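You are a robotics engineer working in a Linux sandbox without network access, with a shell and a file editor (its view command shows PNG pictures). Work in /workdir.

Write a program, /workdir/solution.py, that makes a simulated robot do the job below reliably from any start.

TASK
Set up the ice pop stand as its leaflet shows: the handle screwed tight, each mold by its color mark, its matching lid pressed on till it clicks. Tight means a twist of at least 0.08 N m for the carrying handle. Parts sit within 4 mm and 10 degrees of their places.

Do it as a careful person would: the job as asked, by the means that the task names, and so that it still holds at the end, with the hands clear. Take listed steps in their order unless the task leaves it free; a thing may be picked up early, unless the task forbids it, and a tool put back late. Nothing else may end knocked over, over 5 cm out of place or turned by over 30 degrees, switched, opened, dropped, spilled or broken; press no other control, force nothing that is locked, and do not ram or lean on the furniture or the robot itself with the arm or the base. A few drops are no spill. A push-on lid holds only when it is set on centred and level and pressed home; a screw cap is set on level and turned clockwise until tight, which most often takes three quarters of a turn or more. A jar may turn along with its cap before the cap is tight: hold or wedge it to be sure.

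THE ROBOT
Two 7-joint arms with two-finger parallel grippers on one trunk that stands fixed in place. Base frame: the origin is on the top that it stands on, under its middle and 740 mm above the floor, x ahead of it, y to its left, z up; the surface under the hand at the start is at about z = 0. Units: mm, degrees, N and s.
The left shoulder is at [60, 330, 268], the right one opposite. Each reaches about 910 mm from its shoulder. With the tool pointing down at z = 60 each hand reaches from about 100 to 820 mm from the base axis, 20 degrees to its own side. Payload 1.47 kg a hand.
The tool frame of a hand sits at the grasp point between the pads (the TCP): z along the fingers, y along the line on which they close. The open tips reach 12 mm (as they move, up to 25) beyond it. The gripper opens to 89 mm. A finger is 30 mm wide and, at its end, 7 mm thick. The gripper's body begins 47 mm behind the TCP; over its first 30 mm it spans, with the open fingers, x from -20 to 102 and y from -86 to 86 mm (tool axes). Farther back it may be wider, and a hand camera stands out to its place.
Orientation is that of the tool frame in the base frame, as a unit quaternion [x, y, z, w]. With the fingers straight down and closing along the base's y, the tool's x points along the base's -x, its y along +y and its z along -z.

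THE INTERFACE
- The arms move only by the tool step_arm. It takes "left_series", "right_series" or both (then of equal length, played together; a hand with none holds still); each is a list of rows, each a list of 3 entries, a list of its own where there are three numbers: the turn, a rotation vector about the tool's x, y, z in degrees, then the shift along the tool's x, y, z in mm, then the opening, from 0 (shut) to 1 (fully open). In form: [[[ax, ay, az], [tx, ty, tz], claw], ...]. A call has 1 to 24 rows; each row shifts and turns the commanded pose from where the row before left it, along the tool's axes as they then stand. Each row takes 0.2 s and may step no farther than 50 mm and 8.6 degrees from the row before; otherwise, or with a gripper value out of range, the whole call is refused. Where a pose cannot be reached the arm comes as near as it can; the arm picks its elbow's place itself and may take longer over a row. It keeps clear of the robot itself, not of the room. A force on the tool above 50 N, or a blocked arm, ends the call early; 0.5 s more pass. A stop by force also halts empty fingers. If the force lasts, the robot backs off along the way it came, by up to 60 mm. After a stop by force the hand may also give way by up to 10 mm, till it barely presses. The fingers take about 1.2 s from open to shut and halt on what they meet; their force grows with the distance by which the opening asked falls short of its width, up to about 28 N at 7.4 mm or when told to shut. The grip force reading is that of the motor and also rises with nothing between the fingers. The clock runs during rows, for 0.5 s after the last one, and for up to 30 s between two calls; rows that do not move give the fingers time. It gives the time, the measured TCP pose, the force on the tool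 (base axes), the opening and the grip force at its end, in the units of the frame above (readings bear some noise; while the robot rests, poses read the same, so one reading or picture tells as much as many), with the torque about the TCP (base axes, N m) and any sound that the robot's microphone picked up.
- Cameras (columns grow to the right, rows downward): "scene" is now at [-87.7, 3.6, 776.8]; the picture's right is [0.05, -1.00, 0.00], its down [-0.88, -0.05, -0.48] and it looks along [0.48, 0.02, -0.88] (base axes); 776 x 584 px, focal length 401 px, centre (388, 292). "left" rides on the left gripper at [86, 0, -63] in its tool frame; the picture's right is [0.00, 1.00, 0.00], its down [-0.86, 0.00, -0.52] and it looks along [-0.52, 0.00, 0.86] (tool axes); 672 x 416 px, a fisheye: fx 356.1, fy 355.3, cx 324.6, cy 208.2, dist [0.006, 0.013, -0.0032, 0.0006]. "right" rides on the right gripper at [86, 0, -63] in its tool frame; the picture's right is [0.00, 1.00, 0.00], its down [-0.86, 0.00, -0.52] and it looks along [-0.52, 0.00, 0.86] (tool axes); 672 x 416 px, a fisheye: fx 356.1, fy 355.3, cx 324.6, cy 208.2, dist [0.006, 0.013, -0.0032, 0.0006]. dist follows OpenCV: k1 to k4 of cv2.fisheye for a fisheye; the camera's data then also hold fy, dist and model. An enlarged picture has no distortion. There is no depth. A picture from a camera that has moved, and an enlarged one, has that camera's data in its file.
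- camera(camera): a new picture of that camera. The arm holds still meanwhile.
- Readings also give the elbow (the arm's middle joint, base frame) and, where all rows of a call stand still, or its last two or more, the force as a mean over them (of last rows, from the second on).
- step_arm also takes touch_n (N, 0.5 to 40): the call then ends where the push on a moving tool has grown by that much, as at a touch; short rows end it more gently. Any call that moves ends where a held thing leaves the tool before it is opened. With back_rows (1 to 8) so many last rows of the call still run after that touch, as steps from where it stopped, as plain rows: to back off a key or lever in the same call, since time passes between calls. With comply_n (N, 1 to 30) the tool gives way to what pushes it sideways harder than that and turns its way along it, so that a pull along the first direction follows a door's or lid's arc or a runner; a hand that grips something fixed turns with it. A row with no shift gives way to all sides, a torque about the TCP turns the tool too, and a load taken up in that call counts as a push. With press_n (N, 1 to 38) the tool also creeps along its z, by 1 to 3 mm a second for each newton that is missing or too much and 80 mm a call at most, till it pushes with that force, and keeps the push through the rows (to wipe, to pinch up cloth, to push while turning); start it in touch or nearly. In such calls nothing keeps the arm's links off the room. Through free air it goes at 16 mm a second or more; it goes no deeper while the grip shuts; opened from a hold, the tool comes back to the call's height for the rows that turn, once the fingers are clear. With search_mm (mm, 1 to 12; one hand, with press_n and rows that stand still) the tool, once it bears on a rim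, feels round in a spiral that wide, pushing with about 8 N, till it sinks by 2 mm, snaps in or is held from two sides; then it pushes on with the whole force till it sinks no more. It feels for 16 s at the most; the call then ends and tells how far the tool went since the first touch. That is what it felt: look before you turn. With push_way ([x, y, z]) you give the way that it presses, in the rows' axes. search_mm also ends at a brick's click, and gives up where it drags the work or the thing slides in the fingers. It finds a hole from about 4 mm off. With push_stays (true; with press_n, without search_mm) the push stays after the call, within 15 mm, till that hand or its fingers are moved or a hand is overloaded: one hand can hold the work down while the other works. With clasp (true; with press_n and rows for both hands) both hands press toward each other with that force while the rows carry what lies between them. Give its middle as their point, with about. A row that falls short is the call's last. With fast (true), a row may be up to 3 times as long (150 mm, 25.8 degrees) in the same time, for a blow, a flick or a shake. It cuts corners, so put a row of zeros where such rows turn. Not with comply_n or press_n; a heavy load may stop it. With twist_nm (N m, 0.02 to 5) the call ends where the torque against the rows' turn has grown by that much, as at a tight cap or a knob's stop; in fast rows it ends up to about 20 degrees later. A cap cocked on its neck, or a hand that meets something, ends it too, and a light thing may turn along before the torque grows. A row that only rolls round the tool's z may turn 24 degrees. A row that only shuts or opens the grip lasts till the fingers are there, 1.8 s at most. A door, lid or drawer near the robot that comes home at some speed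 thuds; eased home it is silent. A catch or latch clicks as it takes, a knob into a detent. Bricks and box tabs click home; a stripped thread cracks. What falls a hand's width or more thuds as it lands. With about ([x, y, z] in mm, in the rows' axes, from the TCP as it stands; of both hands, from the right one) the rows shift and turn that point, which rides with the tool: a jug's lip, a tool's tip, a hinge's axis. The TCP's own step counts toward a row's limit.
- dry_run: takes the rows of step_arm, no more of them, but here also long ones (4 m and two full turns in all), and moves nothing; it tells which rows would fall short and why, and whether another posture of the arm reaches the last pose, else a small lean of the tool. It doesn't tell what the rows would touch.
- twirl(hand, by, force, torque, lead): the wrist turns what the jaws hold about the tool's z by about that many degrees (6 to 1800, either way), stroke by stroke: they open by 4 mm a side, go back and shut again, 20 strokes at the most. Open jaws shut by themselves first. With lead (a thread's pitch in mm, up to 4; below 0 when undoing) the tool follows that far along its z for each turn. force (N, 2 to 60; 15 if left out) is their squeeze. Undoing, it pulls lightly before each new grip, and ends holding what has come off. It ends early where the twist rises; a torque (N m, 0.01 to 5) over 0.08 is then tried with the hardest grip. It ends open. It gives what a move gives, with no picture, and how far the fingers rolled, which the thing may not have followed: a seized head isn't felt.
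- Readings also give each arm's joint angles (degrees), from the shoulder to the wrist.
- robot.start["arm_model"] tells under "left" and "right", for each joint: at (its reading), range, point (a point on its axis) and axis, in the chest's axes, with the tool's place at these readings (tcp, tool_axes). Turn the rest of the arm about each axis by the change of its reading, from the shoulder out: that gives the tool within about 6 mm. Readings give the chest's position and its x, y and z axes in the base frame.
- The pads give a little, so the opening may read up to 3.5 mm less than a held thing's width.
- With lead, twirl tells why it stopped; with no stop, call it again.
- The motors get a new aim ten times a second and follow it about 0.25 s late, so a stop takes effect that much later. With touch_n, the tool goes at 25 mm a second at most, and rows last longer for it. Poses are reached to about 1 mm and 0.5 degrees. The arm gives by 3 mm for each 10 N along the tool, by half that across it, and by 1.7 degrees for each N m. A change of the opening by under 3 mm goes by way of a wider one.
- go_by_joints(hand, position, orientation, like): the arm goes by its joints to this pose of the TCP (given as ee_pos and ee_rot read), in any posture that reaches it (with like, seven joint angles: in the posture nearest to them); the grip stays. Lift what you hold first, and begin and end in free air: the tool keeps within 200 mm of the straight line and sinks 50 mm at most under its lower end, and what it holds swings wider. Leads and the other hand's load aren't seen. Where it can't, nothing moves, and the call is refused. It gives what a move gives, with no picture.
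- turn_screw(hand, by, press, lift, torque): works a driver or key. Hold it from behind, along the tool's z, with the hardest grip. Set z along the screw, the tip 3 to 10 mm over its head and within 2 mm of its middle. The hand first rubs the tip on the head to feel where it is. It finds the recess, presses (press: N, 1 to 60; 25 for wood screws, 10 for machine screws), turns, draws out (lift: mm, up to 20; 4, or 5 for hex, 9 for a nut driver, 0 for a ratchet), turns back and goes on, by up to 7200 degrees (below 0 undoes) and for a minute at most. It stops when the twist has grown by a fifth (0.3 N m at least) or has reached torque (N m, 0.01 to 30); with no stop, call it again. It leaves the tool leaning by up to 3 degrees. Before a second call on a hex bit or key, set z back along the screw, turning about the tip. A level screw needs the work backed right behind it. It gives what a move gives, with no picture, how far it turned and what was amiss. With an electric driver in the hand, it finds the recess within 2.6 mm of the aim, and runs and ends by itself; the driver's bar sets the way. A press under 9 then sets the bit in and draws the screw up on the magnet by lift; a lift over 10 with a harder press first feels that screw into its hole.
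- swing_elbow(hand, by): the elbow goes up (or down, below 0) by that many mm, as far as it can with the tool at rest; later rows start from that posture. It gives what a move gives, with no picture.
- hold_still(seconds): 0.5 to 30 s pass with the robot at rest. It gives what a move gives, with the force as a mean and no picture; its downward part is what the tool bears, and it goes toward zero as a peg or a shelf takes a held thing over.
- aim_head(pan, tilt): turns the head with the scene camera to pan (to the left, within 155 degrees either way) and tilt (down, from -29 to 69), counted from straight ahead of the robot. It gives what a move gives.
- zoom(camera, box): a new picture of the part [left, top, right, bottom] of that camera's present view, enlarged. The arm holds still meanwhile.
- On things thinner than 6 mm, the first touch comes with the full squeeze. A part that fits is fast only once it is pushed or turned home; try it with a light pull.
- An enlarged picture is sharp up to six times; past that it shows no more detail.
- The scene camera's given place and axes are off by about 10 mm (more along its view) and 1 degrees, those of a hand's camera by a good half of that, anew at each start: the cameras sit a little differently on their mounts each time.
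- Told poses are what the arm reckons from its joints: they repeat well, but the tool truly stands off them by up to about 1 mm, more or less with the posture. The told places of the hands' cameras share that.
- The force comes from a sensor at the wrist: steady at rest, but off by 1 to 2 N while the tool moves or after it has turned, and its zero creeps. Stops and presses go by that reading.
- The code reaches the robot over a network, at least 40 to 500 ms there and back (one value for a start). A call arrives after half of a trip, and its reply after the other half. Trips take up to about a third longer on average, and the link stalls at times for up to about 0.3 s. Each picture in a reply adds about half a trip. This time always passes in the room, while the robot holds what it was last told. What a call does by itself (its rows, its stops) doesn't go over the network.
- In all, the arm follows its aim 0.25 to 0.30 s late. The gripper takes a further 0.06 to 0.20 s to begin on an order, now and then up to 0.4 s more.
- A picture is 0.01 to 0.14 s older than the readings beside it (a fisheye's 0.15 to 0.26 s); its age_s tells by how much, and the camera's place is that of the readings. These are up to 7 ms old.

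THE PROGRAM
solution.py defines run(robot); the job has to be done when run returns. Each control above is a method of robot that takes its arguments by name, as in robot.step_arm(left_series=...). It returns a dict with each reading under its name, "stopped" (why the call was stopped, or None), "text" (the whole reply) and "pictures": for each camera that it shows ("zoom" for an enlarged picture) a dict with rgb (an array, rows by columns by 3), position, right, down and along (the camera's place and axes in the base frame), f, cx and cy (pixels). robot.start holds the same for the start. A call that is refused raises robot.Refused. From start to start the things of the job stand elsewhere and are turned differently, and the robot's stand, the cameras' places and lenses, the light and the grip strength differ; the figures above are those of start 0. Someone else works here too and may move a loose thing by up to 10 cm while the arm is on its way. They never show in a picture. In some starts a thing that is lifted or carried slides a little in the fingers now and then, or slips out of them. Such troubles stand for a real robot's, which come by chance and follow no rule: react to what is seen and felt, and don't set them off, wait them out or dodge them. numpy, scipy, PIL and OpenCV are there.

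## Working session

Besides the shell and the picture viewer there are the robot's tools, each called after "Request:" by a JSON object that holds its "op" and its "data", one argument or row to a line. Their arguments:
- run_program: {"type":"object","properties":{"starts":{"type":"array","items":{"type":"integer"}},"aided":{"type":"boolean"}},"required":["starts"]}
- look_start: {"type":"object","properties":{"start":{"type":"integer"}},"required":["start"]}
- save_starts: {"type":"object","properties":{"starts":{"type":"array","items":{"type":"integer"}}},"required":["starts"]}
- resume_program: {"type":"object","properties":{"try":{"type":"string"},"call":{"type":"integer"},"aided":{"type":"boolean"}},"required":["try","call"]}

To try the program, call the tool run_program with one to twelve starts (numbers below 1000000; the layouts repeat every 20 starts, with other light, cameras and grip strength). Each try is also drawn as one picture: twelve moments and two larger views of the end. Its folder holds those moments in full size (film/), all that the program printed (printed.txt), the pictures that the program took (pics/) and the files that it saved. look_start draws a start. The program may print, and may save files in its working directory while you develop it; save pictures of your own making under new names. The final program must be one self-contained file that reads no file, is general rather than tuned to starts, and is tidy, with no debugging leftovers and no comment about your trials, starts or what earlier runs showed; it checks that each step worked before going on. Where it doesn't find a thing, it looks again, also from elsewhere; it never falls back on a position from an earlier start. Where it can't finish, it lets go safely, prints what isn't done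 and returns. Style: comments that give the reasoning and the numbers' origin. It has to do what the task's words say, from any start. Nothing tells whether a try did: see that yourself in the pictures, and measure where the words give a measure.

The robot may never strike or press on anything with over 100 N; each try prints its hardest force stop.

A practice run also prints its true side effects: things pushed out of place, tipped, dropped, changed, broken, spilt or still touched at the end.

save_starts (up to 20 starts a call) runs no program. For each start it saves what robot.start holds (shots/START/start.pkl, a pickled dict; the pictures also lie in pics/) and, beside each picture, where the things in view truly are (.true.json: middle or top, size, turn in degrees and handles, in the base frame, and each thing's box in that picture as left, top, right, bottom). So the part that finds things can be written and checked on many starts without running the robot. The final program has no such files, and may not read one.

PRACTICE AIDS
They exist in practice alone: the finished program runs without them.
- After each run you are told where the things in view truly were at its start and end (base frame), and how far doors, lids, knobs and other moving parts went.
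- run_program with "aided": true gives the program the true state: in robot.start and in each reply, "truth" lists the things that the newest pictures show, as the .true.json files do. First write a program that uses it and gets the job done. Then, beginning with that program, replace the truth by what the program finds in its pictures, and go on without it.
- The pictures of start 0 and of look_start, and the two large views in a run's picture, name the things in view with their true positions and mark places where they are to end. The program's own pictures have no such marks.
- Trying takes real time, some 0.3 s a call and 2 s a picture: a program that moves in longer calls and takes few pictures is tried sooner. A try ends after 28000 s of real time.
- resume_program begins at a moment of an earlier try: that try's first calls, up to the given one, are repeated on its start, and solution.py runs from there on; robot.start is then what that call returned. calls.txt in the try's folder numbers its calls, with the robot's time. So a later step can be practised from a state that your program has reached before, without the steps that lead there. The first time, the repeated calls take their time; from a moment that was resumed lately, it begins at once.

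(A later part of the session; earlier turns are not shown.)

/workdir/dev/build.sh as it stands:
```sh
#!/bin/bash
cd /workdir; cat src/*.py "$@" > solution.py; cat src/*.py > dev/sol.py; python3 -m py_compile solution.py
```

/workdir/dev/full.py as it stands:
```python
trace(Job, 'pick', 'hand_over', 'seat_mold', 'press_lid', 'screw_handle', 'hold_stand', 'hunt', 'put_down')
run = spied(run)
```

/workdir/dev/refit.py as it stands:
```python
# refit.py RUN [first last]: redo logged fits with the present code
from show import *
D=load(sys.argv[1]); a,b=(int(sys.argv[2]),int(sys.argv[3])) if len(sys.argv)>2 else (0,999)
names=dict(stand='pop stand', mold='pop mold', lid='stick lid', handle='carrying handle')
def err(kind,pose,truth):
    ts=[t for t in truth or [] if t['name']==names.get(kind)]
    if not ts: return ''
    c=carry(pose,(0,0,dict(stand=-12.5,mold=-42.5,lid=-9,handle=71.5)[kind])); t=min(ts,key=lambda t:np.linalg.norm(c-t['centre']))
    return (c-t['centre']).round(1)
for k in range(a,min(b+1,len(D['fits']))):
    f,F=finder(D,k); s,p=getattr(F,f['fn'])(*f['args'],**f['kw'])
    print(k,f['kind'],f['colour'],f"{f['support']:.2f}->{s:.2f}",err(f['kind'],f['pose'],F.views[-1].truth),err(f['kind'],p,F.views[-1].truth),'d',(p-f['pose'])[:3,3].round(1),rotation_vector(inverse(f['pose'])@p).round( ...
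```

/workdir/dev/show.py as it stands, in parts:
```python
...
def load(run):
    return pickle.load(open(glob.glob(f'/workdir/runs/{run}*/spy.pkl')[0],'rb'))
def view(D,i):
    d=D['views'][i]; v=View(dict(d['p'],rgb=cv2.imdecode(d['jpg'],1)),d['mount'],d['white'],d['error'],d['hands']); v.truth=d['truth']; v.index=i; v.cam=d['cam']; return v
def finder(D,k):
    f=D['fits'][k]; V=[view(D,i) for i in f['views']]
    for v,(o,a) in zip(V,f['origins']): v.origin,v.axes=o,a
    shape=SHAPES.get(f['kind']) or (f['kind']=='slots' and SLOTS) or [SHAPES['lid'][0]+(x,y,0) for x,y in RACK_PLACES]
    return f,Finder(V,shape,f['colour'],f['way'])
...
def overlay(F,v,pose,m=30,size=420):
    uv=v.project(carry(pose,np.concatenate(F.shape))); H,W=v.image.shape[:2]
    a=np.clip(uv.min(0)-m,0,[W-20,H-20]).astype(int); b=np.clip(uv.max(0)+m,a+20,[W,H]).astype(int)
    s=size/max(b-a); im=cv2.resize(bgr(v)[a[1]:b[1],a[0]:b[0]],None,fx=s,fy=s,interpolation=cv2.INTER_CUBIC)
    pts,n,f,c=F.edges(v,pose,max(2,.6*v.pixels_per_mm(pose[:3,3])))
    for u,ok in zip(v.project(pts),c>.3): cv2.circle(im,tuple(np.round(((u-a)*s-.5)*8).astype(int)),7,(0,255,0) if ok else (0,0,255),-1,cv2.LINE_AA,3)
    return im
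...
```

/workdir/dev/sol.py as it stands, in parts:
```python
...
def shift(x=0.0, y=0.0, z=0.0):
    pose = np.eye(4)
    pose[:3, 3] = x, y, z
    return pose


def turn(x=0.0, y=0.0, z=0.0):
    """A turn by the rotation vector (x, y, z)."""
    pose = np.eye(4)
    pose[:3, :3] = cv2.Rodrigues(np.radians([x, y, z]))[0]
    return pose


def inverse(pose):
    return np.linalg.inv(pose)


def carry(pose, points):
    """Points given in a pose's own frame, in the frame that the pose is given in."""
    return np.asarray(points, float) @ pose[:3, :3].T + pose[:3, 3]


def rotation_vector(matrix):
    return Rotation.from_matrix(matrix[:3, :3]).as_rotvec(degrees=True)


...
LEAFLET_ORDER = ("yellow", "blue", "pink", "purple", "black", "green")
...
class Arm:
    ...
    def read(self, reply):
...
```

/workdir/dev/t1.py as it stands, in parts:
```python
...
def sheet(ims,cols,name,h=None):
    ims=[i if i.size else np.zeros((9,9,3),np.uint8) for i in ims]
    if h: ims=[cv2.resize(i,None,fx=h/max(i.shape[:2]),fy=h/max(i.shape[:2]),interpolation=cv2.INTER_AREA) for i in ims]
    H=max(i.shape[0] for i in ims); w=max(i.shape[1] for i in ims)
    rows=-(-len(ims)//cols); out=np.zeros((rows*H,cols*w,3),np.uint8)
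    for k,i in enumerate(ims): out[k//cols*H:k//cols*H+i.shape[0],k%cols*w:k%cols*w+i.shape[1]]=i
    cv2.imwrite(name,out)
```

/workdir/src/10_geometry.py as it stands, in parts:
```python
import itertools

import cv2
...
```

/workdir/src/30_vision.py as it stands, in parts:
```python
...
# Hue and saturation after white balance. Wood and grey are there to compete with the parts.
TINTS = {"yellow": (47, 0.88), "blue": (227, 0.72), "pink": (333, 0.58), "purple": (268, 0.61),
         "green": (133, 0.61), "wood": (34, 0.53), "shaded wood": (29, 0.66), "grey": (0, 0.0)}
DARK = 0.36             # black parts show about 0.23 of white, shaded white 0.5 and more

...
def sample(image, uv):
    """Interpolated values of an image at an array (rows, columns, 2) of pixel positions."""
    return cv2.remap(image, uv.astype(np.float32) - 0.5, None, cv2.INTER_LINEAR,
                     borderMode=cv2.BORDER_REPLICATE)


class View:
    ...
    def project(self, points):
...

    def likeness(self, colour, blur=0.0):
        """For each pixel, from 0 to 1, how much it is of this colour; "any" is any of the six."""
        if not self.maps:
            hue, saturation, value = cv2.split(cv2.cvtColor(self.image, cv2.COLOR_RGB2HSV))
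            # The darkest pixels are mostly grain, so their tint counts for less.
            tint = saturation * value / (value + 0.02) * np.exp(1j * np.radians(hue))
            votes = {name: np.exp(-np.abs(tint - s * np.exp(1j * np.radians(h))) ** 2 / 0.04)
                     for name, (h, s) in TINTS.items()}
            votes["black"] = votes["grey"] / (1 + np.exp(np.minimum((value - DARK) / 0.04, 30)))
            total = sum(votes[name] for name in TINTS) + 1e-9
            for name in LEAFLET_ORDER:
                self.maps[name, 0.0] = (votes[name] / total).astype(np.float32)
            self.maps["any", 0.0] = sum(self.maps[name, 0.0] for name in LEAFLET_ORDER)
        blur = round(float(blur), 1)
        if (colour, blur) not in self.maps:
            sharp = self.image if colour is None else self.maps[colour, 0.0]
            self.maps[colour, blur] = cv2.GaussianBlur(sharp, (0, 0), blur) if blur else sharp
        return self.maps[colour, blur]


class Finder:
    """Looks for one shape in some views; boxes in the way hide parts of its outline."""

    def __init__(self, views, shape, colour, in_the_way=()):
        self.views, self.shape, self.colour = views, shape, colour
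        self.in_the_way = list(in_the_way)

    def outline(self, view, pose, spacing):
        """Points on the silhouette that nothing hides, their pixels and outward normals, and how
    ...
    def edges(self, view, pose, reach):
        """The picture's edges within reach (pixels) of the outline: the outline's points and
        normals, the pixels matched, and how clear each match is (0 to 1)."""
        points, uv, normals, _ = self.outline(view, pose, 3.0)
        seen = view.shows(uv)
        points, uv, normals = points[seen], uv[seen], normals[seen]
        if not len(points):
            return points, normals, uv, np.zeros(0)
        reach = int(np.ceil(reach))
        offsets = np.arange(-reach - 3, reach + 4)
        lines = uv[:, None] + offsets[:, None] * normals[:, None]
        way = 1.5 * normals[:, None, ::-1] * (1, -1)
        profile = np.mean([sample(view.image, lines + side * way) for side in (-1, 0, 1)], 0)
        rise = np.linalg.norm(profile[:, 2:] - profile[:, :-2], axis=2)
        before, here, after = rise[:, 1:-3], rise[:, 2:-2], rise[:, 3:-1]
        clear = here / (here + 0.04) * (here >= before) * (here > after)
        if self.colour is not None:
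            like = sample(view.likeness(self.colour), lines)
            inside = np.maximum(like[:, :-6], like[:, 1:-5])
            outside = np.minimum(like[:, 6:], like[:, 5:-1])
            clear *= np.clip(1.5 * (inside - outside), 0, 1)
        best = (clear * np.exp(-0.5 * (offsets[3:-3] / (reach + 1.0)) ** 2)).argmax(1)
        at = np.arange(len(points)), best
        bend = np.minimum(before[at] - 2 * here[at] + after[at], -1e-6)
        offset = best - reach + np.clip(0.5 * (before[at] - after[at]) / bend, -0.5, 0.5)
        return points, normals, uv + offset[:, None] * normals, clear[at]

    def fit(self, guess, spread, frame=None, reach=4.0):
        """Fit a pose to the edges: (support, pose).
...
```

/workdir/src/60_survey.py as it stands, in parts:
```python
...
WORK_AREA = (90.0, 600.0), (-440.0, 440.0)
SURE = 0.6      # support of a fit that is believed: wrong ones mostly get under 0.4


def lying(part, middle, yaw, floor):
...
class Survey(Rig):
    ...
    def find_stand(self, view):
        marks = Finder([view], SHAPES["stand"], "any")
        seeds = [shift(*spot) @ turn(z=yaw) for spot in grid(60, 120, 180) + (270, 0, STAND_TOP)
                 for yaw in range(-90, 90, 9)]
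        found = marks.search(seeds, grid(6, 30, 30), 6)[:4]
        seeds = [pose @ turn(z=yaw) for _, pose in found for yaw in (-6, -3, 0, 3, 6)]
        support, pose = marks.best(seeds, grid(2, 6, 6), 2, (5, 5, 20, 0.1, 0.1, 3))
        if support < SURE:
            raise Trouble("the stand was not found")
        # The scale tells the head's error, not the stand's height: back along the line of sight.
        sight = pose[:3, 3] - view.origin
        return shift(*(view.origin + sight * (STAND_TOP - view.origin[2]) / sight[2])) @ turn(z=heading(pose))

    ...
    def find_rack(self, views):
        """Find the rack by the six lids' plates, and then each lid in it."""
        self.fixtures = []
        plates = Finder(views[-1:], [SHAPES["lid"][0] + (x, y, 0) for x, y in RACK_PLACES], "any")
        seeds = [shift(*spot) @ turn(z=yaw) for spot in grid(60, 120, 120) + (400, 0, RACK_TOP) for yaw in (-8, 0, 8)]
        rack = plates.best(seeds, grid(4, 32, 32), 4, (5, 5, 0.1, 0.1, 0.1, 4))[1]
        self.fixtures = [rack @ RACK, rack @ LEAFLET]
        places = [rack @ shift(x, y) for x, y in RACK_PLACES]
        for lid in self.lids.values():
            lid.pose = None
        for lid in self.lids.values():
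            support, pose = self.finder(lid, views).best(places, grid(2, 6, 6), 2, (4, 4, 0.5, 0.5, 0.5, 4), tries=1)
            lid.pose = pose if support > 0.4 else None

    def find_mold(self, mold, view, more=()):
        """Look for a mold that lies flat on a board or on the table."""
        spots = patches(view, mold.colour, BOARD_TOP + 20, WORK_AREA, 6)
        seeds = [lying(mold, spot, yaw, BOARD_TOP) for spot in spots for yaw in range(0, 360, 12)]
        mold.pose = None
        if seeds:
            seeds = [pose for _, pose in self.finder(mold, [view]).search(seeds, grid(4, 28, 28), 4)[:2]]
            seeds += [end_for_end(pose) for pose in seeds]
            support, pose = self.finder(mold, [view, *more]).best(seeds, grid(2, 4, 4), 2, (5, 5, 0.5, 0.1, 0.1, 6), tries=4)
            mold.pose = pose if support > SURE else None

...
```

```bash
cd /workdir/dev && cat > t11.py <<'E'
from show import *
D=load('013'); f,F=finder(D,41)
guess,spread,pads=f['args']
print(spread, pads)
ims=[]
for roll in (-8,-4,0,4,8):
    g=guess@shift(z=-55)@turn(z=roll)@shift(z=55)
    for name,V in (('both',F.views),('L',F.views[:1]),('R',F.views[1:])):
        G=Finder(V,F.shape,F.colour,F.in_the_way)
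        s,p=G.fit(g,(2,1.5,2,6,4,3),pads)
        d=inverse(guess)@p
        print(roll,name,f'{s:.2f}',d[:3,3].round(1),rotation_vector(d).round(1))
        if roll==4 and name!='both': ims.append(overlay(G,V[0],p,size=700))
sheet(ims,2,'/workdir/pics/a.png')
E
python3 t11.py
```

```text
(2, 0.5, 2, 1, 4, 1) [[  0.26   0.91  -0.33 327.64]
 [  0.55  -0.42  -0.72 225.45]
 [ -0.79   0.01  -0.61 197.11]
 [  0.     0.     0.     1.  ]]
-8 both 0.49 [-1.  -0.2 -1.2] [ 0.8 -1.1 -7.6]
-8 L 0.66 [-1.7  0.1  0. ] [ 0.5  0.1 -7.8]
-8 R 0.72 [ 1.6 -0.9 -3.2] [-0.3 -0.1 -8.9]
-4 both 0.51 [-1.  -0.2 -1.2] [ 0.9 -1.1 -7.2]
-4 L 0.67 [-2.3 -0.3  0.1] [ 0.8 -0.2 -6.4]
-4 R 0.71 [ 1.6 -1.  -3.2] [ 0.1 -0.1 -8.1]
0 both 0.50 [-1.  -0.6 -1.3] [ 1.3 -1.1 -6.6]
0 L 0.66 [-2.7 -0.5  0.1] [ 0.9 -0.6 -5.1]
0 R 0.69 [ 1.7 -1.1 -3.3] [ 0.7 -0.1 -7.3]
4 both 0.49 [-1.  -0.6 -1.3] [ 1.4 -1.1 -6.2]
4 L 0.63 [-3.2 -0.7  0.1] [ 1.1 -0.9 -3.4]
4 R 0.69 [ 1.5 -1.3 -3.2] [ 1.2 -0.2 -6.5]
8 both 0.51 [-1.  -0.5 -1.3] [ 1.3 -1.1 -5.9]
8 L 0.59 [-3.8 -0.9  0.1] [ 1.2 -1.5 -0.8]
8 R 0.68 [ 1.2 -1.4 -3. ] [ 1.8 -0.4 -5.7]
```

View /workdir/pics/a.png

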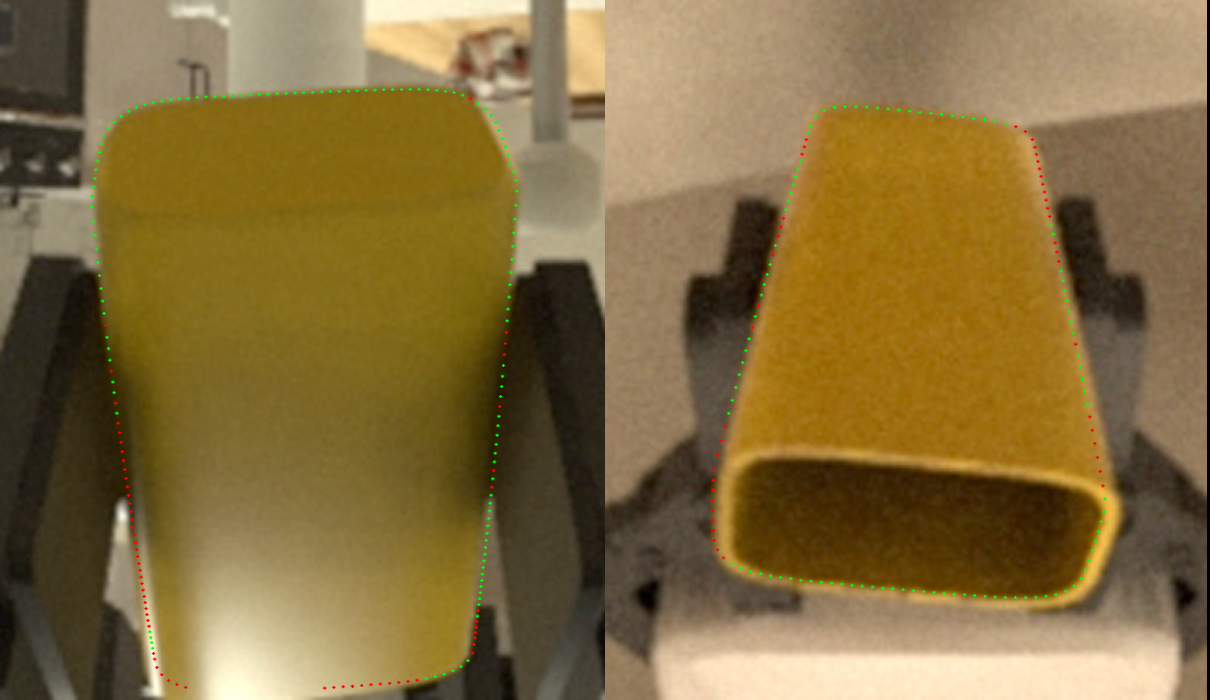

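```bash
cd /workdir/dev && cat > t12.py <<'E'
from show import *
D=load('013'); f,F=finder(D,41)
ims=[]
for v in F.views:
    uv=v.project(carry(f['pose'],np.concatenate(F.shape))); a=np.clip(uv.min(0)-25,0,9999).astype(int); b=(uv.max(0)+25).astype(int)
    hue,sat,val=cv2.split(cv2.cvtColor(v.image,cv2.COLOR_RGB2HSV))
    tint=sat*val/(val+.02)*np.exp(1j*np.radians(hue)); d=np.abs(tint-.88*np.exp(1j*np.radians(47)))
    for m in (v.likeness('yellow'),np.clip(1-d,0,1)):
        ims.append(cv2.cvtColor((m[a[1]:b[1],a[0]:b[0]]*255).astype(np.uint8),cv2.COLOR_GRAY2BGR))
    y=int(uv[:32,1].mean()); x=int(uv[:32,0].max())
    print(np.c_[hue[y,x-12:x+8],sat[y,x-12:x+8],val[y,x-12:x+8],d[y,x-12:x+8],v.likeness('yellow')[y,x-12:x+8]].T)
sheet(ims,4,'/workdir/pics/a.png',420)
E
python3 t12.py
```

```text
[[46.16 46.49 46.51 46.58 46.73 46.71 46.59 46.31 46.04 45.22 44.16 43.21 42.59 42.31 41.11 41.12 43.48 44.58 47.43 48.14]
 [ 0.76  0.77  0.77  0.78  0.79  0.78  0.78  0.78  0.76  0.72  0.65  0.59  0.55  0.54  0.57  0.56  0.45  0.4   0.38  0.37]
 [ 0.77  0.76  0.76  0.76  0.76  0.77  0.77  0.76  0.76  0.76  0.77  0.74  0.65  0.49  0.29  0.17  0.13  0.13  0.13  0.16]
 [ 0.14  0.13  0.13  0.12  0.11  0.12  0.12  0.12  0.14  0.18  0.24  0.31  0.35  0.37  0.35  0.39  0.49  0.53  0.55  0.55]
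 [ 0.54  0.6   0.61  0.63  0.65  0.64  0.64  0.63  0.56  0.39  0.18  0.06  0.03  0.03  0.03  0.02  0.    0.    0.    0.  ]]
[[ 39.58  39.8   40.06  40.75  41.43  42.06  43.4   45.04  46.24  46.91  46.46  46.04  46.11  44.14  39.15  38.06  43.94  29.09 283.62 254.71]
 [  0.93   0.96   0.95   0.96   0.97   0.98   0.97   0.88   0.75   0.67   0.65   0.62   0.62   0.62   0.52   0.33   0.15   0.04   0.02   0.03]
 [  0.28   0.3    0.32   0.33   0.35   0.38   0.46   0.63   0.82   0.94   0.93   0.8    0.6    0.39   0.25   0.19   0.2    0.25   0.29   0.31]
 [  0.11   0.11   0.11   0.1    0.09   0.1    0.08   0.04   0.15   0.22   0.25   0.27   0.28   0.29   0.41   0.59   0.74   0.84   0.89   0.91]
 [  0.73   0.8    0.8    0.84   0.87   0.91   0.92   0.85   0.52   0.28   0.19   0.14   0.13   0.09   0.01   0.     0.     0.     0.     0.  ]]
```

View /workdir/pics/a.png

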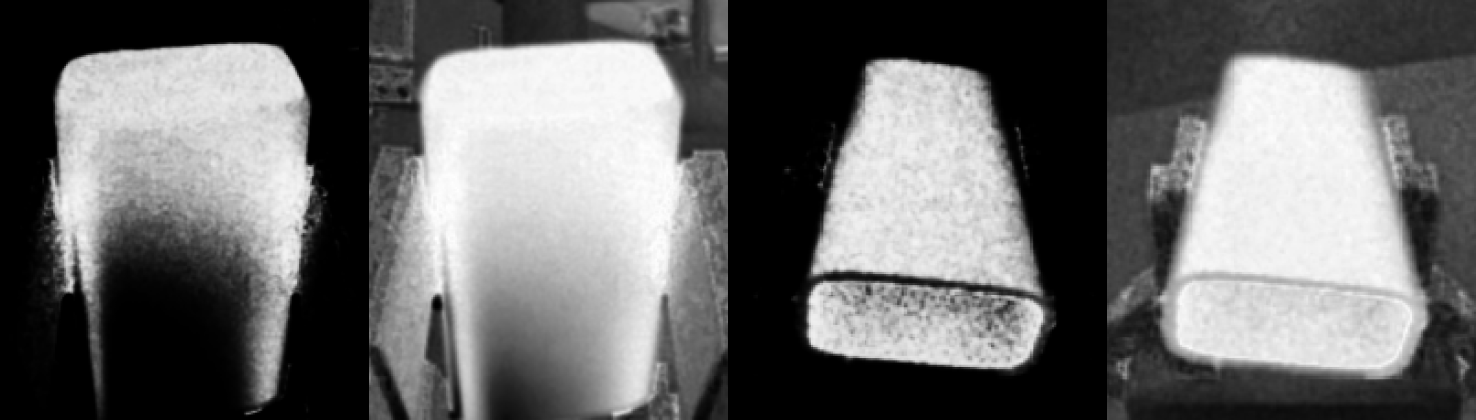

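```bash
cd /workdir && python3 - <<'E'
p='src/30_vision.py'; s=open(p).read()
old=s[s.index("    def likeness(self, colour, blur=0.0):"):s.index("class Finder:")]
new='''    @functools.cached_property
    def tint(self):
        """Hue and saturation as one complex number. In the darkest pixels they are mostly grain."""
        hue, saturation, value = cv2.split(cv2.cvtColor(self.image, cv2.COLOR_RGB2HSV))
        return saturation * value / (value + 0.02) * np.exp(1j * np.radians(hue))

    def likeness(self, colour, blur=0.0):
        """For each pixel, from 0 to 1, how surely it is of this colour; "any" is any of the six."""
        if ("any", 0.0) not in self.maps:
            votes = {name: np.exp(-np.abs(self.tint - tint) ** 2 / 0.04) for name, tint in TINTS.items()}
            votes["black"] = votes["grey"] / (1 + np.exp(np.minimum((self.image.max(2) - DARK) / 0.04, 30)))
            total = sum(votes[name] for name in TINTS) + 1e-9
            for name in LEAFLET_ORDER:
                self.maps[name, 0.0] = (votes[name] / total).astype(np.float32)
            self.maps["any", 0.0] = sum(self.maps[name, 0.0] for name in LEAFLET_ORDER)
        blur = round(float(blur), 1)
        if (colour, blur) not in self.maps:
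            sharp = self.image if colour is None else self.maps[colour, 0.0]
            self.maps[colour, blur] = cv2.GaussianBlur(sharp, (0, 0), blur) if blur else sharp
        return self.maps[colour, blur]

    def tinge(self, colour):
        """Like likeness, but it fades only slowly where glare washes the colour out, as on edges."""
        if colour not in self.maps:
            if colour == "any":
                tinge = np.max([self.tinge(name) for name in LEAFLET_ORDER], 0)
            elif colour == "black":
                tinge = np.minimum(1, 2.8 * (DARK + 0.2 - self.image.max(2))) - 1.5 * np.abs(self.tint)
            else:
                ratio = self.tint / TINTS[colour]
                tinge = np.minimum(1, ratio.real) - 1.6 * np.abs(ratio.imag)
            self.maps[colour] = np.maximum(tinge, 0).astype(np.float32)
        return self.maps[colour]


'''
s=s.replace(old,new)
s=s.replace('''TINTS = {"yellow": (47, 0.88), "blue": (227, 0.72), "pink": (333, 0.58), "purple": (268, 0.61),
         "green": (133, 0.61), "wood": (34, 0.53), "shaded wood": (29, 0.66), "grey": (0, 0.0)}
''','''TINTS = {name: saturation * np.exp(1j * np.radians(hue)) for name, hue, saturation in (
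    ("yellow", 47, 0.88), ("blue", 227, 0.72), ("pink", 333, 0.58), ("purple", 268, 0.61),
    ("green", 133, 0.61), ("wood", 34, 0.53), ("shaded wood", 29, 0.66), ("grey", 0, 0.0))}
''')
s=s.replace('''            like = sample(view.likeness(self.colour), lines)
            inside = np.maximum(like[:, :-6], like[:, 1:-5])
            outside = np.minimum(like[:, 6:], like[:, 5:-1])
            clear *= np.clip(1.5 * (inside - outside), 0, 1)
''','''            tinge = sample(view.tinge(self.colour), lines)
            inside = np.maximum(tinge[:, :-6], tinge[:, 1:-5])
            outside = np.minimum(tinge[:, 6:], tinge[:, 5:-1])
            clear *= np.clip(2.0 * (inside - outside) - 0.1, 0, 1)
''')
open(p,'w').write(s)
p='src/10_geometry.py'; s=open(p).read(); s=s.replace("import itertools\n","import functools\nimport itertools\n"); open(p,'w').write(s)
E
bash dev/build.sh; cd dev; python3 refit.py 013 | cut -c1-150; python3 t11.py
```

```text
0 stand any 0.96->0.97 [-13.9  22.3  11.6] [-13.9  22.3  11.8] d [-0.1 -0.   0.2] [ 0. -0. -0.]
1 rack any 0.75->0.76   d [ 0.2 -0.  -0. ] [ 0.   0.  -0.1]
2 lid yellow 0.70->0.70 [-1.8 24.1  0.1] [-1.8 24.1  0.1] d [-0.  0.  0.] [-0.   0.  -0.1]
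3 lid blue 0.68->0.68 [-4.1 21.   0. ] [-4.1 21.   0. ] d [-0. -0. -0.] [0. 0. 0.]
4 lid pink 0.72->0.72 [-4.5 21.8 -0. ] [-4.4 21.8 -0. ] d [0.1 0.  0. ] [-0.   0.   0.2]
5 lid purple 0.72->0.72 [-3.1 22.4  0.1] [-3.1 22.4  0.1] d [-0. -0.  0.] [ 0.  0. -0.]
6 lid black 0.75->0.72 [-5.7 20.7 -0. ] [-5.8 20.7  0. ] d [-0.1 -0.   0. ] [-0.  0. -0.]
7 lid green 0.78->0.78 [-3.7 24.1  0. ] [-3.7 24.1  0. ] d [ 0. -0.  0.] [-0.   0.  -0.1]
8 stand any 0.66->0.84 [ 2.2 -1.1  5.7] [ 2.2 -1.1  5.8] d [ 0. -0.  0.] [-0. -0.  0.]
9 stand any 0.97->0.99 [-1.8 -2.3  5.6] [-1.8 -2.3  5.6] d [ 0. -0.  0.] [-0.  0.  0.]
10 stand any 0.81->0.83 [-0.6  1.4  5.9] [-0.6  1.4  5.9] d [ 0. -0.  0.] [0. 0. 0.]
11 stand any 0.96->0.98 [-2.9  1.   5.2] [-2.9  1.1  5.2] d [-0.  0.  0.] [-0. -0. -0.]
12 stand any 0.78->0.94 [ 9.  -1.5  7.5] [ 9.1 -1.5  7.7] d [ 0.1 -0.   0.2] [ 0.  -0.1  0. ]
13 stand any 0.95->0.99 [1.8 9.  6.2] [1.8 9.  6.1] d [ 0. -0. -0.] [ 0.  0. -0.]
14 stand any 0.93->0.98 [-6.   1.3 10.1] [-6.   1.3 10.1] d [-0. -0.  0.] [-0. -0. -0.]
15 stand any 0.98->0.99 [-8.6  1.8  6.9] [-8.6  1.8  6.9] d [-0. -0.  0.] [0. 0. 0.]
16 stand any 0.92->0.95 [-14.   22.4  14.5] [-13.8  22.4  13.6] d [ 0.3  0.  -0.9] [0.  0.4 0. ]
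17 rack any 0.87->0.85   d [0. 0. 0.] [ 0.  0. -0.]
18 lid yellow 0.91->0.93 [-1.  -0.6  0.5] [-1.  -0.5  0.4] d [ 0.1  0.1 -0.1] [-0.   0.1  0.2]
19 lid blue 0.93->0.93 [-1.6  0.4  0.5] [-1.6  0.4  0.5] d [ 0. -0.  0.] [ 0.  0. -0.]
20 lid pink 0.80->0.82 [-0.4 -0.1  0.1] [-0.5 -0.1  0.2] d [-0.   0.   0.1] [-0.1  0.  -0.1]
21 lid purple 0.87->0.84 [-1.5 -0.   0.7] [-1.3  0.   0.6] d [ 0.1  0.  -0.1] [-0.1  0.  -0. ]
22 lid black 0.76->0.84 [-0.5 -0.1 -0.5] [-0.5 -0.1 -0.5] d [-0.  -0.   0.1] [ 0.1 -0.   0. ]
23 lid green 0.94->0.85 [-0.3 -0.1 -0.1] [-0.3 -0.  -0.2] d [ 0.   0.  -0.1] [0.  0.1 0.1]
24 mold yellow 0.88->0.88 [ 0.1 -0.2  0.6] [ 0.1 -0.2  0.6] d [ 0. -0. -0.] [ 0. -0. -0.]
25 mold blue 0.78->0.77 [ 0.3 -0.9  0.7] [ 0.3 -1.   0.8] d [-0.  -0.1  0. ] [ 0. -0. -0.]
26 mold pink 0.86->0.72 [-0.4  0.3  0.1] [-0.5  0.3  0.1] d [-0.  -0.1 -0. ] [ 0.1 -0.   0. ]
27 mold purple 0.89->0.85 [-0.5 -0.2  0.3] [-0.5 -0.2  0.2] d [ 0.   0.1 -0. ] [-0.1  0.  -0. ]
28 mold black 0.51->0.58 [-0.1  0.4 -0.5] [-0.1  0.3 -0.6] d [ 0.  -0.1 -0. ] [ 0.  0. -0.]
29 mold green 0.82->0.57 [-0.5 -0.3  0.1] [-0.5 -0.4  0.1] d [0.  0.2 0. ] [-0.3  0.  -0. ]
30 handle None 0.80->0.80 [-0.2  0.1 -0.1] [-0.2  0.2 -0. ] d [-0.   0.   0.1] [-0.  0. -0.]
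31 handle None 0.91->0.92 [-0.2  0.1  0. ] [-0.2  0.1 -0.1] d [-0.  -0.  -0.1] [-0.  0.  0.]
32 handle None 0.93->0.96 [-0.  -0.   0.3] [-0.1 -0.   0.3] d [-0. -0.  0.] [-0.  0.  0.]
33 stand any 0.89->0.97 [-0.3 -0.2 -0.4] [-0.3 -0.3 -0.4] d [-0. -0. -0.] [ 0.  0. -0.]
34 handle None 0.91->0.92 [-0.2 -0.6  0.3] [-0.3 -0.6  0.3] d [-0.  0. -0.] [-0. -0.  0.]
35 stand any 0.93->0.99 [-0.2 -0.2 -0.4] [-0.2 -0.2 -0.4] d [-0.  0. -0.] [ 0.  0. -0.]
36 handle None 0.98->0.98 [-1.3 -0.1 -0.9] [-1.3 -0.1 -0.9] d [ 0.  0. -0.] [-0.  0. -0.]
37 stand any 0.94->1.00 [ 0.  -0.4 -0.4] [ 0.  -0.3 -0.4] d [-0.  0. -0.] [-0.  0.  0.]
38 handle None 0.99->0.99 [-1.3 -0.7 -0.9] [-1.3 -0.7 -0.9] d [ 0.  0. -0.] [-0.  0.  0.]
39 mold yellow 0.92->0.90 [-0.6 -0.1  0.4] [-0.6 -0.   0.4] d [-0. -0.  0.] [ 0. -0.  0.]
40 mold yellow 0.91->0.93 [-0.5 -0.2  0.4] [-0.5 -0.2  0.4] d [-0. -0.  0.] [ 0. -0.  0.]
41 mold yellow 0.43->0.71 [-0.1 -0.5 -0. ] [-0.1 -0.5  0.1] d [0.1 0.2 0.2] [-0.   0.3 -0. ]
42 mold yellow 0.37->0.72 [0.2 0.1 0. ] [ 0.1 -0.2  0.1] d [-0.2 -0.4 -0. ] [ 0.  -0.1 -0.1]
(2, 0.5, 2, 1, 4, 1) [[  0.26   0.91  -0.33 327.64]
 [  0.55  -0.42  -0.72 225.45]
 [ -0.79   0.01  -0.61 197.11]
 [  0.     0.     0.     1.  ]]
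-8 both 0.74 [-1.  -0.2 -1. ] [ 0.7 -0.9 -8.5]
-8 L 0.64 [-2.5 -1.2  0.3] [ 1.4 -0.1 -6.5]
-8 R 0.93 [-1.1 -0.2 -0.6] [ 0.6 -1.1 -7.4]
-4 both 0.74 [-1.  -0.2 -1. ] [ 0.7 -0.9 -8.1]
-4 L 0.64 [-2.7 -1.2  0.3] [ 1.5 -0.2 -5.5]
-4 R 0.92 [-0.9 -0.2 -0.6] [ 0.6 -1.  -6.2]
0 both 0.73 [-1.  -0.2 -1. ] [ 0.8 -0.9 -7.4]
0 L 0.67 [-3.  -1.2  0.3] [ 1.5 -0.5 -4.5]
0 R 0.92 [-0.9 -0.2 -0.6] [ 0.6 -1.  -5.6]
4 both 0.73 [-1.  -0.2 -1. ] [ 0.8 -0.9 -6.6]
4 L 0.66 [-3.5 -1.2  0.3] [ 1.4 -0.9 -2.8]
4 R 0.93 [-0.7 -0.2 -0.6] [ 0.6 -0.9 -4.1]
8 both 0.74 [-1.  -0.2 -1. ] [ 0.8 -0.9 -5.9]
8 L 0.61 [-3.9 -1.2  0.3] [ 1.4 -1.3 -0.8]
8 R 0.91 [-0.7 -0.2 -0.6] [ 0.7 -0.9 -3.1]
```

View /workdir/pics/a.png

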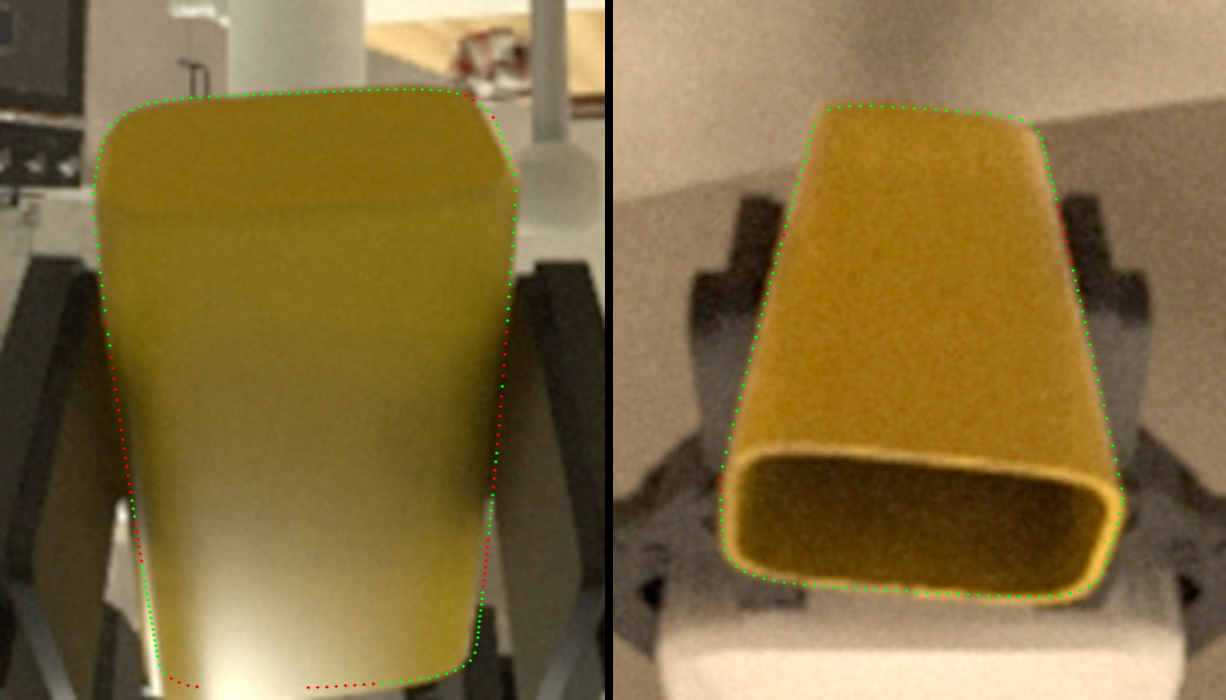

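```bash
cd /workdir && python3 - <<'E'
p='src/30_vision.py'; s=open(p).read()
s=s.replace("self.maps[colour] = np.maximum(tinge, 0).astype(np.float32)","self.maps[colour] = np.maximum(tinge, self.likeness(colour)).astype(np.float32)")
open(p,'w').write(s)
p='src/60_survey.py'; s=open(p).read()
s=s.replace('''        if support < SURE:
            return False
        part.pose, arm.hold''','''        if support < LIKELY:
            return False
        part.pose, arm.hold''')
s=s.replace('''SURE = 0.6      # support of a fit that is believed: wrong ones mostly get under 0.4
''','''SURE = 0.6      # support of a fit that is believed: wrong ones mostly get under 0.4
LIKELY = 0.4    # enough where there is other evidence, or where a closer look will follow
''')
s=s.replace("mold.pose = pose if support > SURE else None","mold.pose = pose if support > LIKELY else None").replace("support > 0.4","support > LIKELY")
open(p,'w').write(s)
E
bash dev/build.sh; cd dev; python3 refit.py 013 24 42 | cut -c1-150; cd ..; bash dev/build.sh dev/spy.py dev/full.py
```

```text
24 mold yellow 0.88->0.88 [ 0.1 -0.2  0.6] [ 0.1 -0.2  0.6] d [ 0. -0. -0.] [ 0. -0. -0.]
25 mold blue 0.78->0.78 [ 0.3 -0.9  0.7] [ 0.3 -1.   0.8] d [-0.  -0.1  0. ] [ 0.1 -0.   0. ]
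26 mold pink 0.86->0.86 [-0.4  0.3  0.1] [-0.5  0.3  0.1] d [-0. -0.  0.] [ 0. -0. -0.]
27 mold purple 0.89->0.89 [-0.5 -0.2  0.3] [-0.5 -0.2  0.2] d [ 0.  0. -0.] [0. 0. 0.]
28 mold black 0.51->0.58 [-0.1  0.4 -0.5] [-0.1  0.3 -0.6] d [ 0.  -0.2 -0.1] [ 0.  0. -0.]
29 mold green 0.82->0.82 [-0.5 -0.3  0.1] [-0.5 -0.4  0.2] d [-0. -0.  0.] [ 0. -0.  0.]
30 handle None 0.80->0.80 [-0.2  0.1 -0.1] [-0.2  0.2 -0. ] d [-0.   0.   0.1] [-0.  0. -0.]
31 handle None 0.91->0.92 [-0.2  0.1  0. ] [-0.2  0.1 -0.1] d [-0.  -0.  -0.1] [-0.  0.  0.]
32 handle None 0.93->0.96 [-0.  -0.   0.3] [-0.1 -0.   0.3] d [-0. -0.  0.] [-0.  0.  0.]
33 stand any 0.89->0.98 [-0.3 -0.2 -0.4] [-0.3 -0.3 -0.4] d [-0. -0. -0.] [ 0. -0. -0.]
34 handle None 0.91->0.92 [-0.2 -0.6  0.3] [-0.3 -0.6  0.3] d [-0.  0. -0.] [-0. -0.  0.]
35 stand any 0.93->0.99 [-0.2 -0.2 -0.4] [-0.2 -0.2 -0.4] d [-0.  0. -0.] [ 0.  0. -0.]
36 handle None 0.98->0.98 [-1.3 -0.1 -0.9] [-1.3 -0.1 -0.9] d [ 0.  0. -0.] [-0.  0. -0.]
37 stand any 0.94->1.00 [ 0.  -0.4 -0.4] [ 0.  -0.3 -0.4] d [ 0.  0. -0.] [-0.  0.  0.]
38 handle None 0.99->0.99 [-1.3 -0.7 -0.9] [-1.3 -0.7 -0.9] d [ 0.  0. -0.] [-0.  0.  0.]
39 mold yellow 0.92->0.90 [-0.6 -0.1  0.4] [-0.6 -0.   0.4] d [-0. -0.  0.] [ 0. -0.  0.]
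40 mold yellow 0.91->0.94 [-0.5 -0.2  0.4] [-0.5 -0.2  0.4] d [-0. -0.  0.] [ 0. -0.  0.]
41 mold yellow 0.43->0.72 [-0.1 -0.5 -0. ] [-0.1 -0.5  0.1] d [0.1 0.2 0.2] [-0.   0.2 -0. ]
42 mold yellow 0.37->0.72 [0.2 0.1 0. ] [ 0.1 -0.2  0.1] d [-0.2 -0.4 -0. ] [ 0.  -0.1 -0.1]
```

Request:
{"op": "run_program", "data": {
  "starts": [6],
  "aided": true
}}

```text
start 6: the program ran to its end; ended at 333 s after 126 calls; force stops 0; side effects: pop mold blue is still touched; picture: runs/014_start6/film.png
truly, at the start (base frame, mm): pop stand middle [303.0, -7.0, 25.0], turned -90.0 degrees; pop mold middle [267.0, 203.0, 21.0], turned -93.0 degrees; pop mold middle [391.0, 195.0, 21.0], turned -93.0 degrees; pop mold middle [332.0, 285.0, 21.0], turned -93.0 degrees; pop mold middle [446.0, 278.0, 21.0], turned -93.0 degrees; pop mold middle [286.0, -170.0, 21.0], turned -90.0 degrees; pop mold middle [371.0, -256.0, 21.0], turned -90.0 degrees; stick lid middle [410.0, 83.0, 71.0], turned -90.0 degrees; stick lid middle [410.0, 7.0, 71.0], turned -90.0 degrees; stick lid middle [410.0, -69.0, 71.0], turned -90.0 degrees; stick lid middle [478.0, 83.0, 71.0], turned -90.0 degrees; stick lid middle [478.0, 7.0, 71.0], turned -90.0 degrees; stick lid middle [478.0, -69.0, 71.0], turned -90.0 degrees; carrying handle middle [466.0, -192.0, 82.0], turned 16.0 degrees; lid rack middle [449.0, 7.0, 40.0], turned -90.0 degrees; ice pop leaflet middle [620.0, -7.0, 133.0], turned -90.0 degrees
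truly, at the end (base frame, mm): pop stand middle [303.0, -7.0, 25.0], turned -90.0 degrees; pop mold middle [267.0, 203.0, 21.0], turned -93.0 degrees; pop mold middle [335.0, -74.0, 50.0], turned 91.0 degrees; pop mold middle [332.0, 285.0, 21.0], turned -93.0 degrees; pop mold middle [339.0, -8.0, 139.0], turned 90.0 degrees; pop mold middle [286.0, -170.0, 21.0], turned -90.0 degrees; pop mold middle [371.0, -256.0, 21.0], turned -90.0 degrees; stick lid middle [410.0, 83.0, 71.0], turned -90.0 degrees; stick lid middle [410.0, 7.0, 71.0], turned -90.0 degrees; stick lid middle [410.0, -69.0, 71.0], turned -90.0 degrees; stick lid middle [478.0, 83.0, 71.0], turned -90.0 degrees; stick lid middle [478.0, 7.0, 71.0], turned -90.0 degrees; stick lid middle [478.0, -69.0, 71.0], turned -90.0 degrees; carrying handle middle [303.0, -7.0, 109.0], turned 156.0 degrees; lid rack middle [449.0, 7.0, 40.0], turned -90.0 degrees; handle board middle [374.0, -213.0, 16.0], turned -90.0 degrees
w v23(r2) s0.66 [310.9 185.9 234.3] h60 err[-0.1 -0.1  0.3] tilt 37/38 0.2s
   fit47 mold yellow v23(r2) s0.69 [311.  186.1 234.6] h60 err[-0.3 -0.7  0.1] tilt 36/38 0.3s
[87 t265] seat_mold right 
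   fit48 stand any v24(r1) s0.99 [303.   -7.8  37.1] h-0 err[-0.  -0.8 -0.4] tilt 0/0 0.1s
   fit49 mold yellow v24(r1) s0.89 [337.2 -73.3 190.2] h180 err[-0.8 -0.4 -1.3] tilt 1/2 0.0s
   fit50 stand any v25(r1) s0.96 [303.1  -7.8  37.1] h-0 err[ 0.1 -0.8 -0.4] tilt 0/0 0.1s
   fit51 mold yellow v25(r1) s0.85 [334.7 -73.9 132.4] h179 err[-1.4 -0.7 -1.1] tilt 0/1 0.0s
   fit52 mold yellow v26(r1) s0.87 [333.6 -75.4  90. ] h0 err[-1.5 -0.9 -2.5] tilt 1/0 0.1s
[97 t281] pick blue mold
   fit53 mold blue v27(l1) s0.84 [403.4 280.6  22.1] h-4 err[-0.2 -0.2  0.1] tilt 89/89 0.2s
   fit54 mold blue v28(l2) s0.84 [402.8 280.5  21.6] h-4 err[-0.8 -0.2 -0.4] tilt 89/89 0.2s
[107 t297] hand_over left
   fit55 mold blue v30(r2) s0.81 [320.5 108.3 236.3] h90 err[-0.7 -0.8 -0.2] tilt 31/29 0.2s
[119 t322] seat_mold right 
   fit56 stand any v31(r1) s0.98 [302.9  -7.8  37.2] h-0 err[-0.1 -0.8 -0.3] tilt 0/0 0.1s
   fit57 mold blue v31(r1) s0.73 [337.3  -8.1 191.5] h179 err[-0.5 -0.2 -1. ] tilt 2/2 0.0s
   fit58 mold blue v31(r1) s0.76 [334.8  -8.1 191. ] h179 err[-1.7 -0.3 -1.4] tilt 3/2 0.2s
   fit59 stand any v32(r1) s0.84 [302.8  -7.8  37.2] h-0 err[-0.2 -0.8 -0.3] tilt 0/0 0.1s
   fit60 mold blue v32(r1) s0.49 [334.1  -8.3 131.2] h178 err[-5.3  0.2 -2.2] tilt 5/2 0.0s
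   fit61 mold blue v32(r1) s0.52 [336.3  -8.4 131.1] h179 err[-5.5  0.  -2. ] tilt 8/2 0.1s
   [125 t331] step_arm right [339.4  -7.7 123.8] F[-0.4 -0.3  1. ] w45.6 stopped in row 4 (right hand): the force on the tool changed by as much as was asked; the commanded pose now l 
Traceback (most recent call last):
  File "solution.py", line 1491, in run
    try: f(SpyRobot(robot))
         ~^^^^^^^^^^^^^^^^^
  File "solution.py", line 1402, in run
    job.fit(part)
    ~~~~~~~^^^^^^
  File "solution.py", line 1395, in fit
    {"handle": self.screw_handle, "mold": self.seat_mold, "lid": self.press_lid}[part.kind](arm, fitting[1])
    ~~~~~~~~~~~~~~~~~~~~~~~~~~~~~~~~~~~~~~~~~~~~~~~~~~~~~~~~~~~~~~~~~~~~~~~~~~~~~~~~~~~~~~~^^^^^^^^^^^^^^^^^
  File "solution.py", line 1418, in g
    r = f(*a, **k)
  File "solution.py", line 1306, in seat_mold
    raise Trouble(f"the {mold.name} stuck on its way into the slot")
<run_path>.Trouble: the blue mold stuck on its way into the slot
END calls 126 views 33 t 333 cpu 26 real 584
```

```bash
cd /workdir && sed -n '/pick handle/,/seat_mold/p' runs/014*/printed.txt | cut -c1-200; cd dev; python3 show.py 014 s420 f49 f51 f52 f57 f58 f60 f61 v32
```

```text
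[30 t56] pick handle
   fit31 handle None v10(r1) s0.91 [ 465.9 -192.2   10. ] h-0 err[-0.1 -0.2 -0.5] tilt 0/0 0.1s
   fit32 handle None v11(r2) s0.94 [ 465.9 -192.2   10.4] h0 err[-0.1 -0.2 -0.1] tilt 0/0 0.1s
[39 t84] screw_handle right 
[39 t84] hold_stand left 
   [43 t93] step_arm left [303.   81.4  64.2] F[0.4 0.4 0.6] w0.0 stopped in row 10 (left hand): the force on the tool changed by as much as was asked; the commanded pose now l 
   fit33 stand any v12(r1) s0.98 [302.2  -6.9  37.1] h-0 err[-0.8  0.1 -0.4] tilt 0/0 0.1s
   fit34 handle None v12(r1) s0.91 [302.1  -6.4 104.8] h135 err[ 0.1 -0.7  0.3] tilt 0/0 0.0s
   fit35 slots None v13(r1) s1.00 [303.1  -7.6  37.1] h-0  0.3s
   fit36 slots None v14(l1) s1.00 [301.8  -7.3  37.1] h-0  0.3s
   fit37 handle None v14(l2) s1.00 [301.4  -5.8  58.2] h135 err[-0.9 -0.2  0.7] tilt 0/0 0.4s
socket off [-0.8  1.1 21.1] tilt 0.434753910501582
   fit38 slots None v15(r1) s1.00 [302.9  -7.6  37.1] h-0  0.2s
   fit39 slots None v16(l1) s1.00 [301.7  -7.3  37.1] h-0  0.2s
   fit40 handle None v16(l2) s1.00 [301.6  -7.4  56.8] h135 err[-1.3 -0.   0.3] tilt 0/1 0.3s
socket off [-0.6 -0.5 19.7] tilt 0.3499233028061028
   fit41 slots None v17(r1) s1.00 [302.8  -7.7  37.1] h-0  0.3s
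   fit42 slots None v18(l1) s1.00 [301.7  -7.3  37.1] h-0  0.3s
   fit43 handle None v18(l2) s1.00 [301.8  -6.6  57.5] h135 err[-1.1  0.2  1. ] tilt 0/0 0.3s
socket off [-0.3  0.2 20.5] tilt 0.10627670759493055
   [57 t112] step_arm right [304.   -7.5 188.4] F[-0.2  0.1  0.1] w31.6 stopped in row 10 (right hand): the force on the tool changed by as much as was asked; the commanded pose now  
touch at [-0.4 -0.4  4.8] [-0.2  0.1  0.1]
   [58 t113] step_arm right [304.   -7.5 188.4] F[-0.6 -0.3  0.2] w31.6 stopped in row 3 (right hand): the force on the tool changed by as much as was asked; the commanded pose now l 
touch at [-0.4 -0.4  4.8] [-0.6 -0.3  0.2]
   [59 t114] step_arm right [304.   -7.4 188.3] F[-0.7 -0.3  0.4] w31.6 stopped in row 3 (right hand): the force on the tool changed by as much as was asked; the commanded pose now l 
touch at [-0.4 -0.3  4.7] [-0.7 -0.3  0.4]
   [61 t168] twirl right [303.7  -7.5 186.3] F[ 0.  -0.1 -0.2] w47.5  fingers rolled: 720.0 | strokes: 6
   [62 t216] twirl right [303.9  -7.2 184.8] F[ 0.4 -0.5  0.6] w47.5 the twist at the wrist rose to the torque asked for fingers rolled: 346.0 | strokes: 6
[67 t227] pick yellow mold
   fit44 mold yellow v20(l1) s0.90 [348.3 196.8  22.4] h-4 err[-0.2 -0.9  0.3] tilt 89/89 0.2s
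   fit45 mold yellow v21(l2) s0.94 [348.3 197.   22.2] h-4 err[-0.3 -0.6  0.1] tilt 89/89 0.2s
[76 t241] hand_over left
   fit46 mold yellow v23(r2) s0.66 [310.9 185.9 234.3] h60 err[-0.1 -0.1  0.3] tilt 37/38 0.2s
   fit47 mold yellow v23(r2) s0.69 [311.  186.1 234.6] h60 err[-0.3 -0.7  0.1] tilt 36/38 0.3s
[87 t265] seat_mold right 
```

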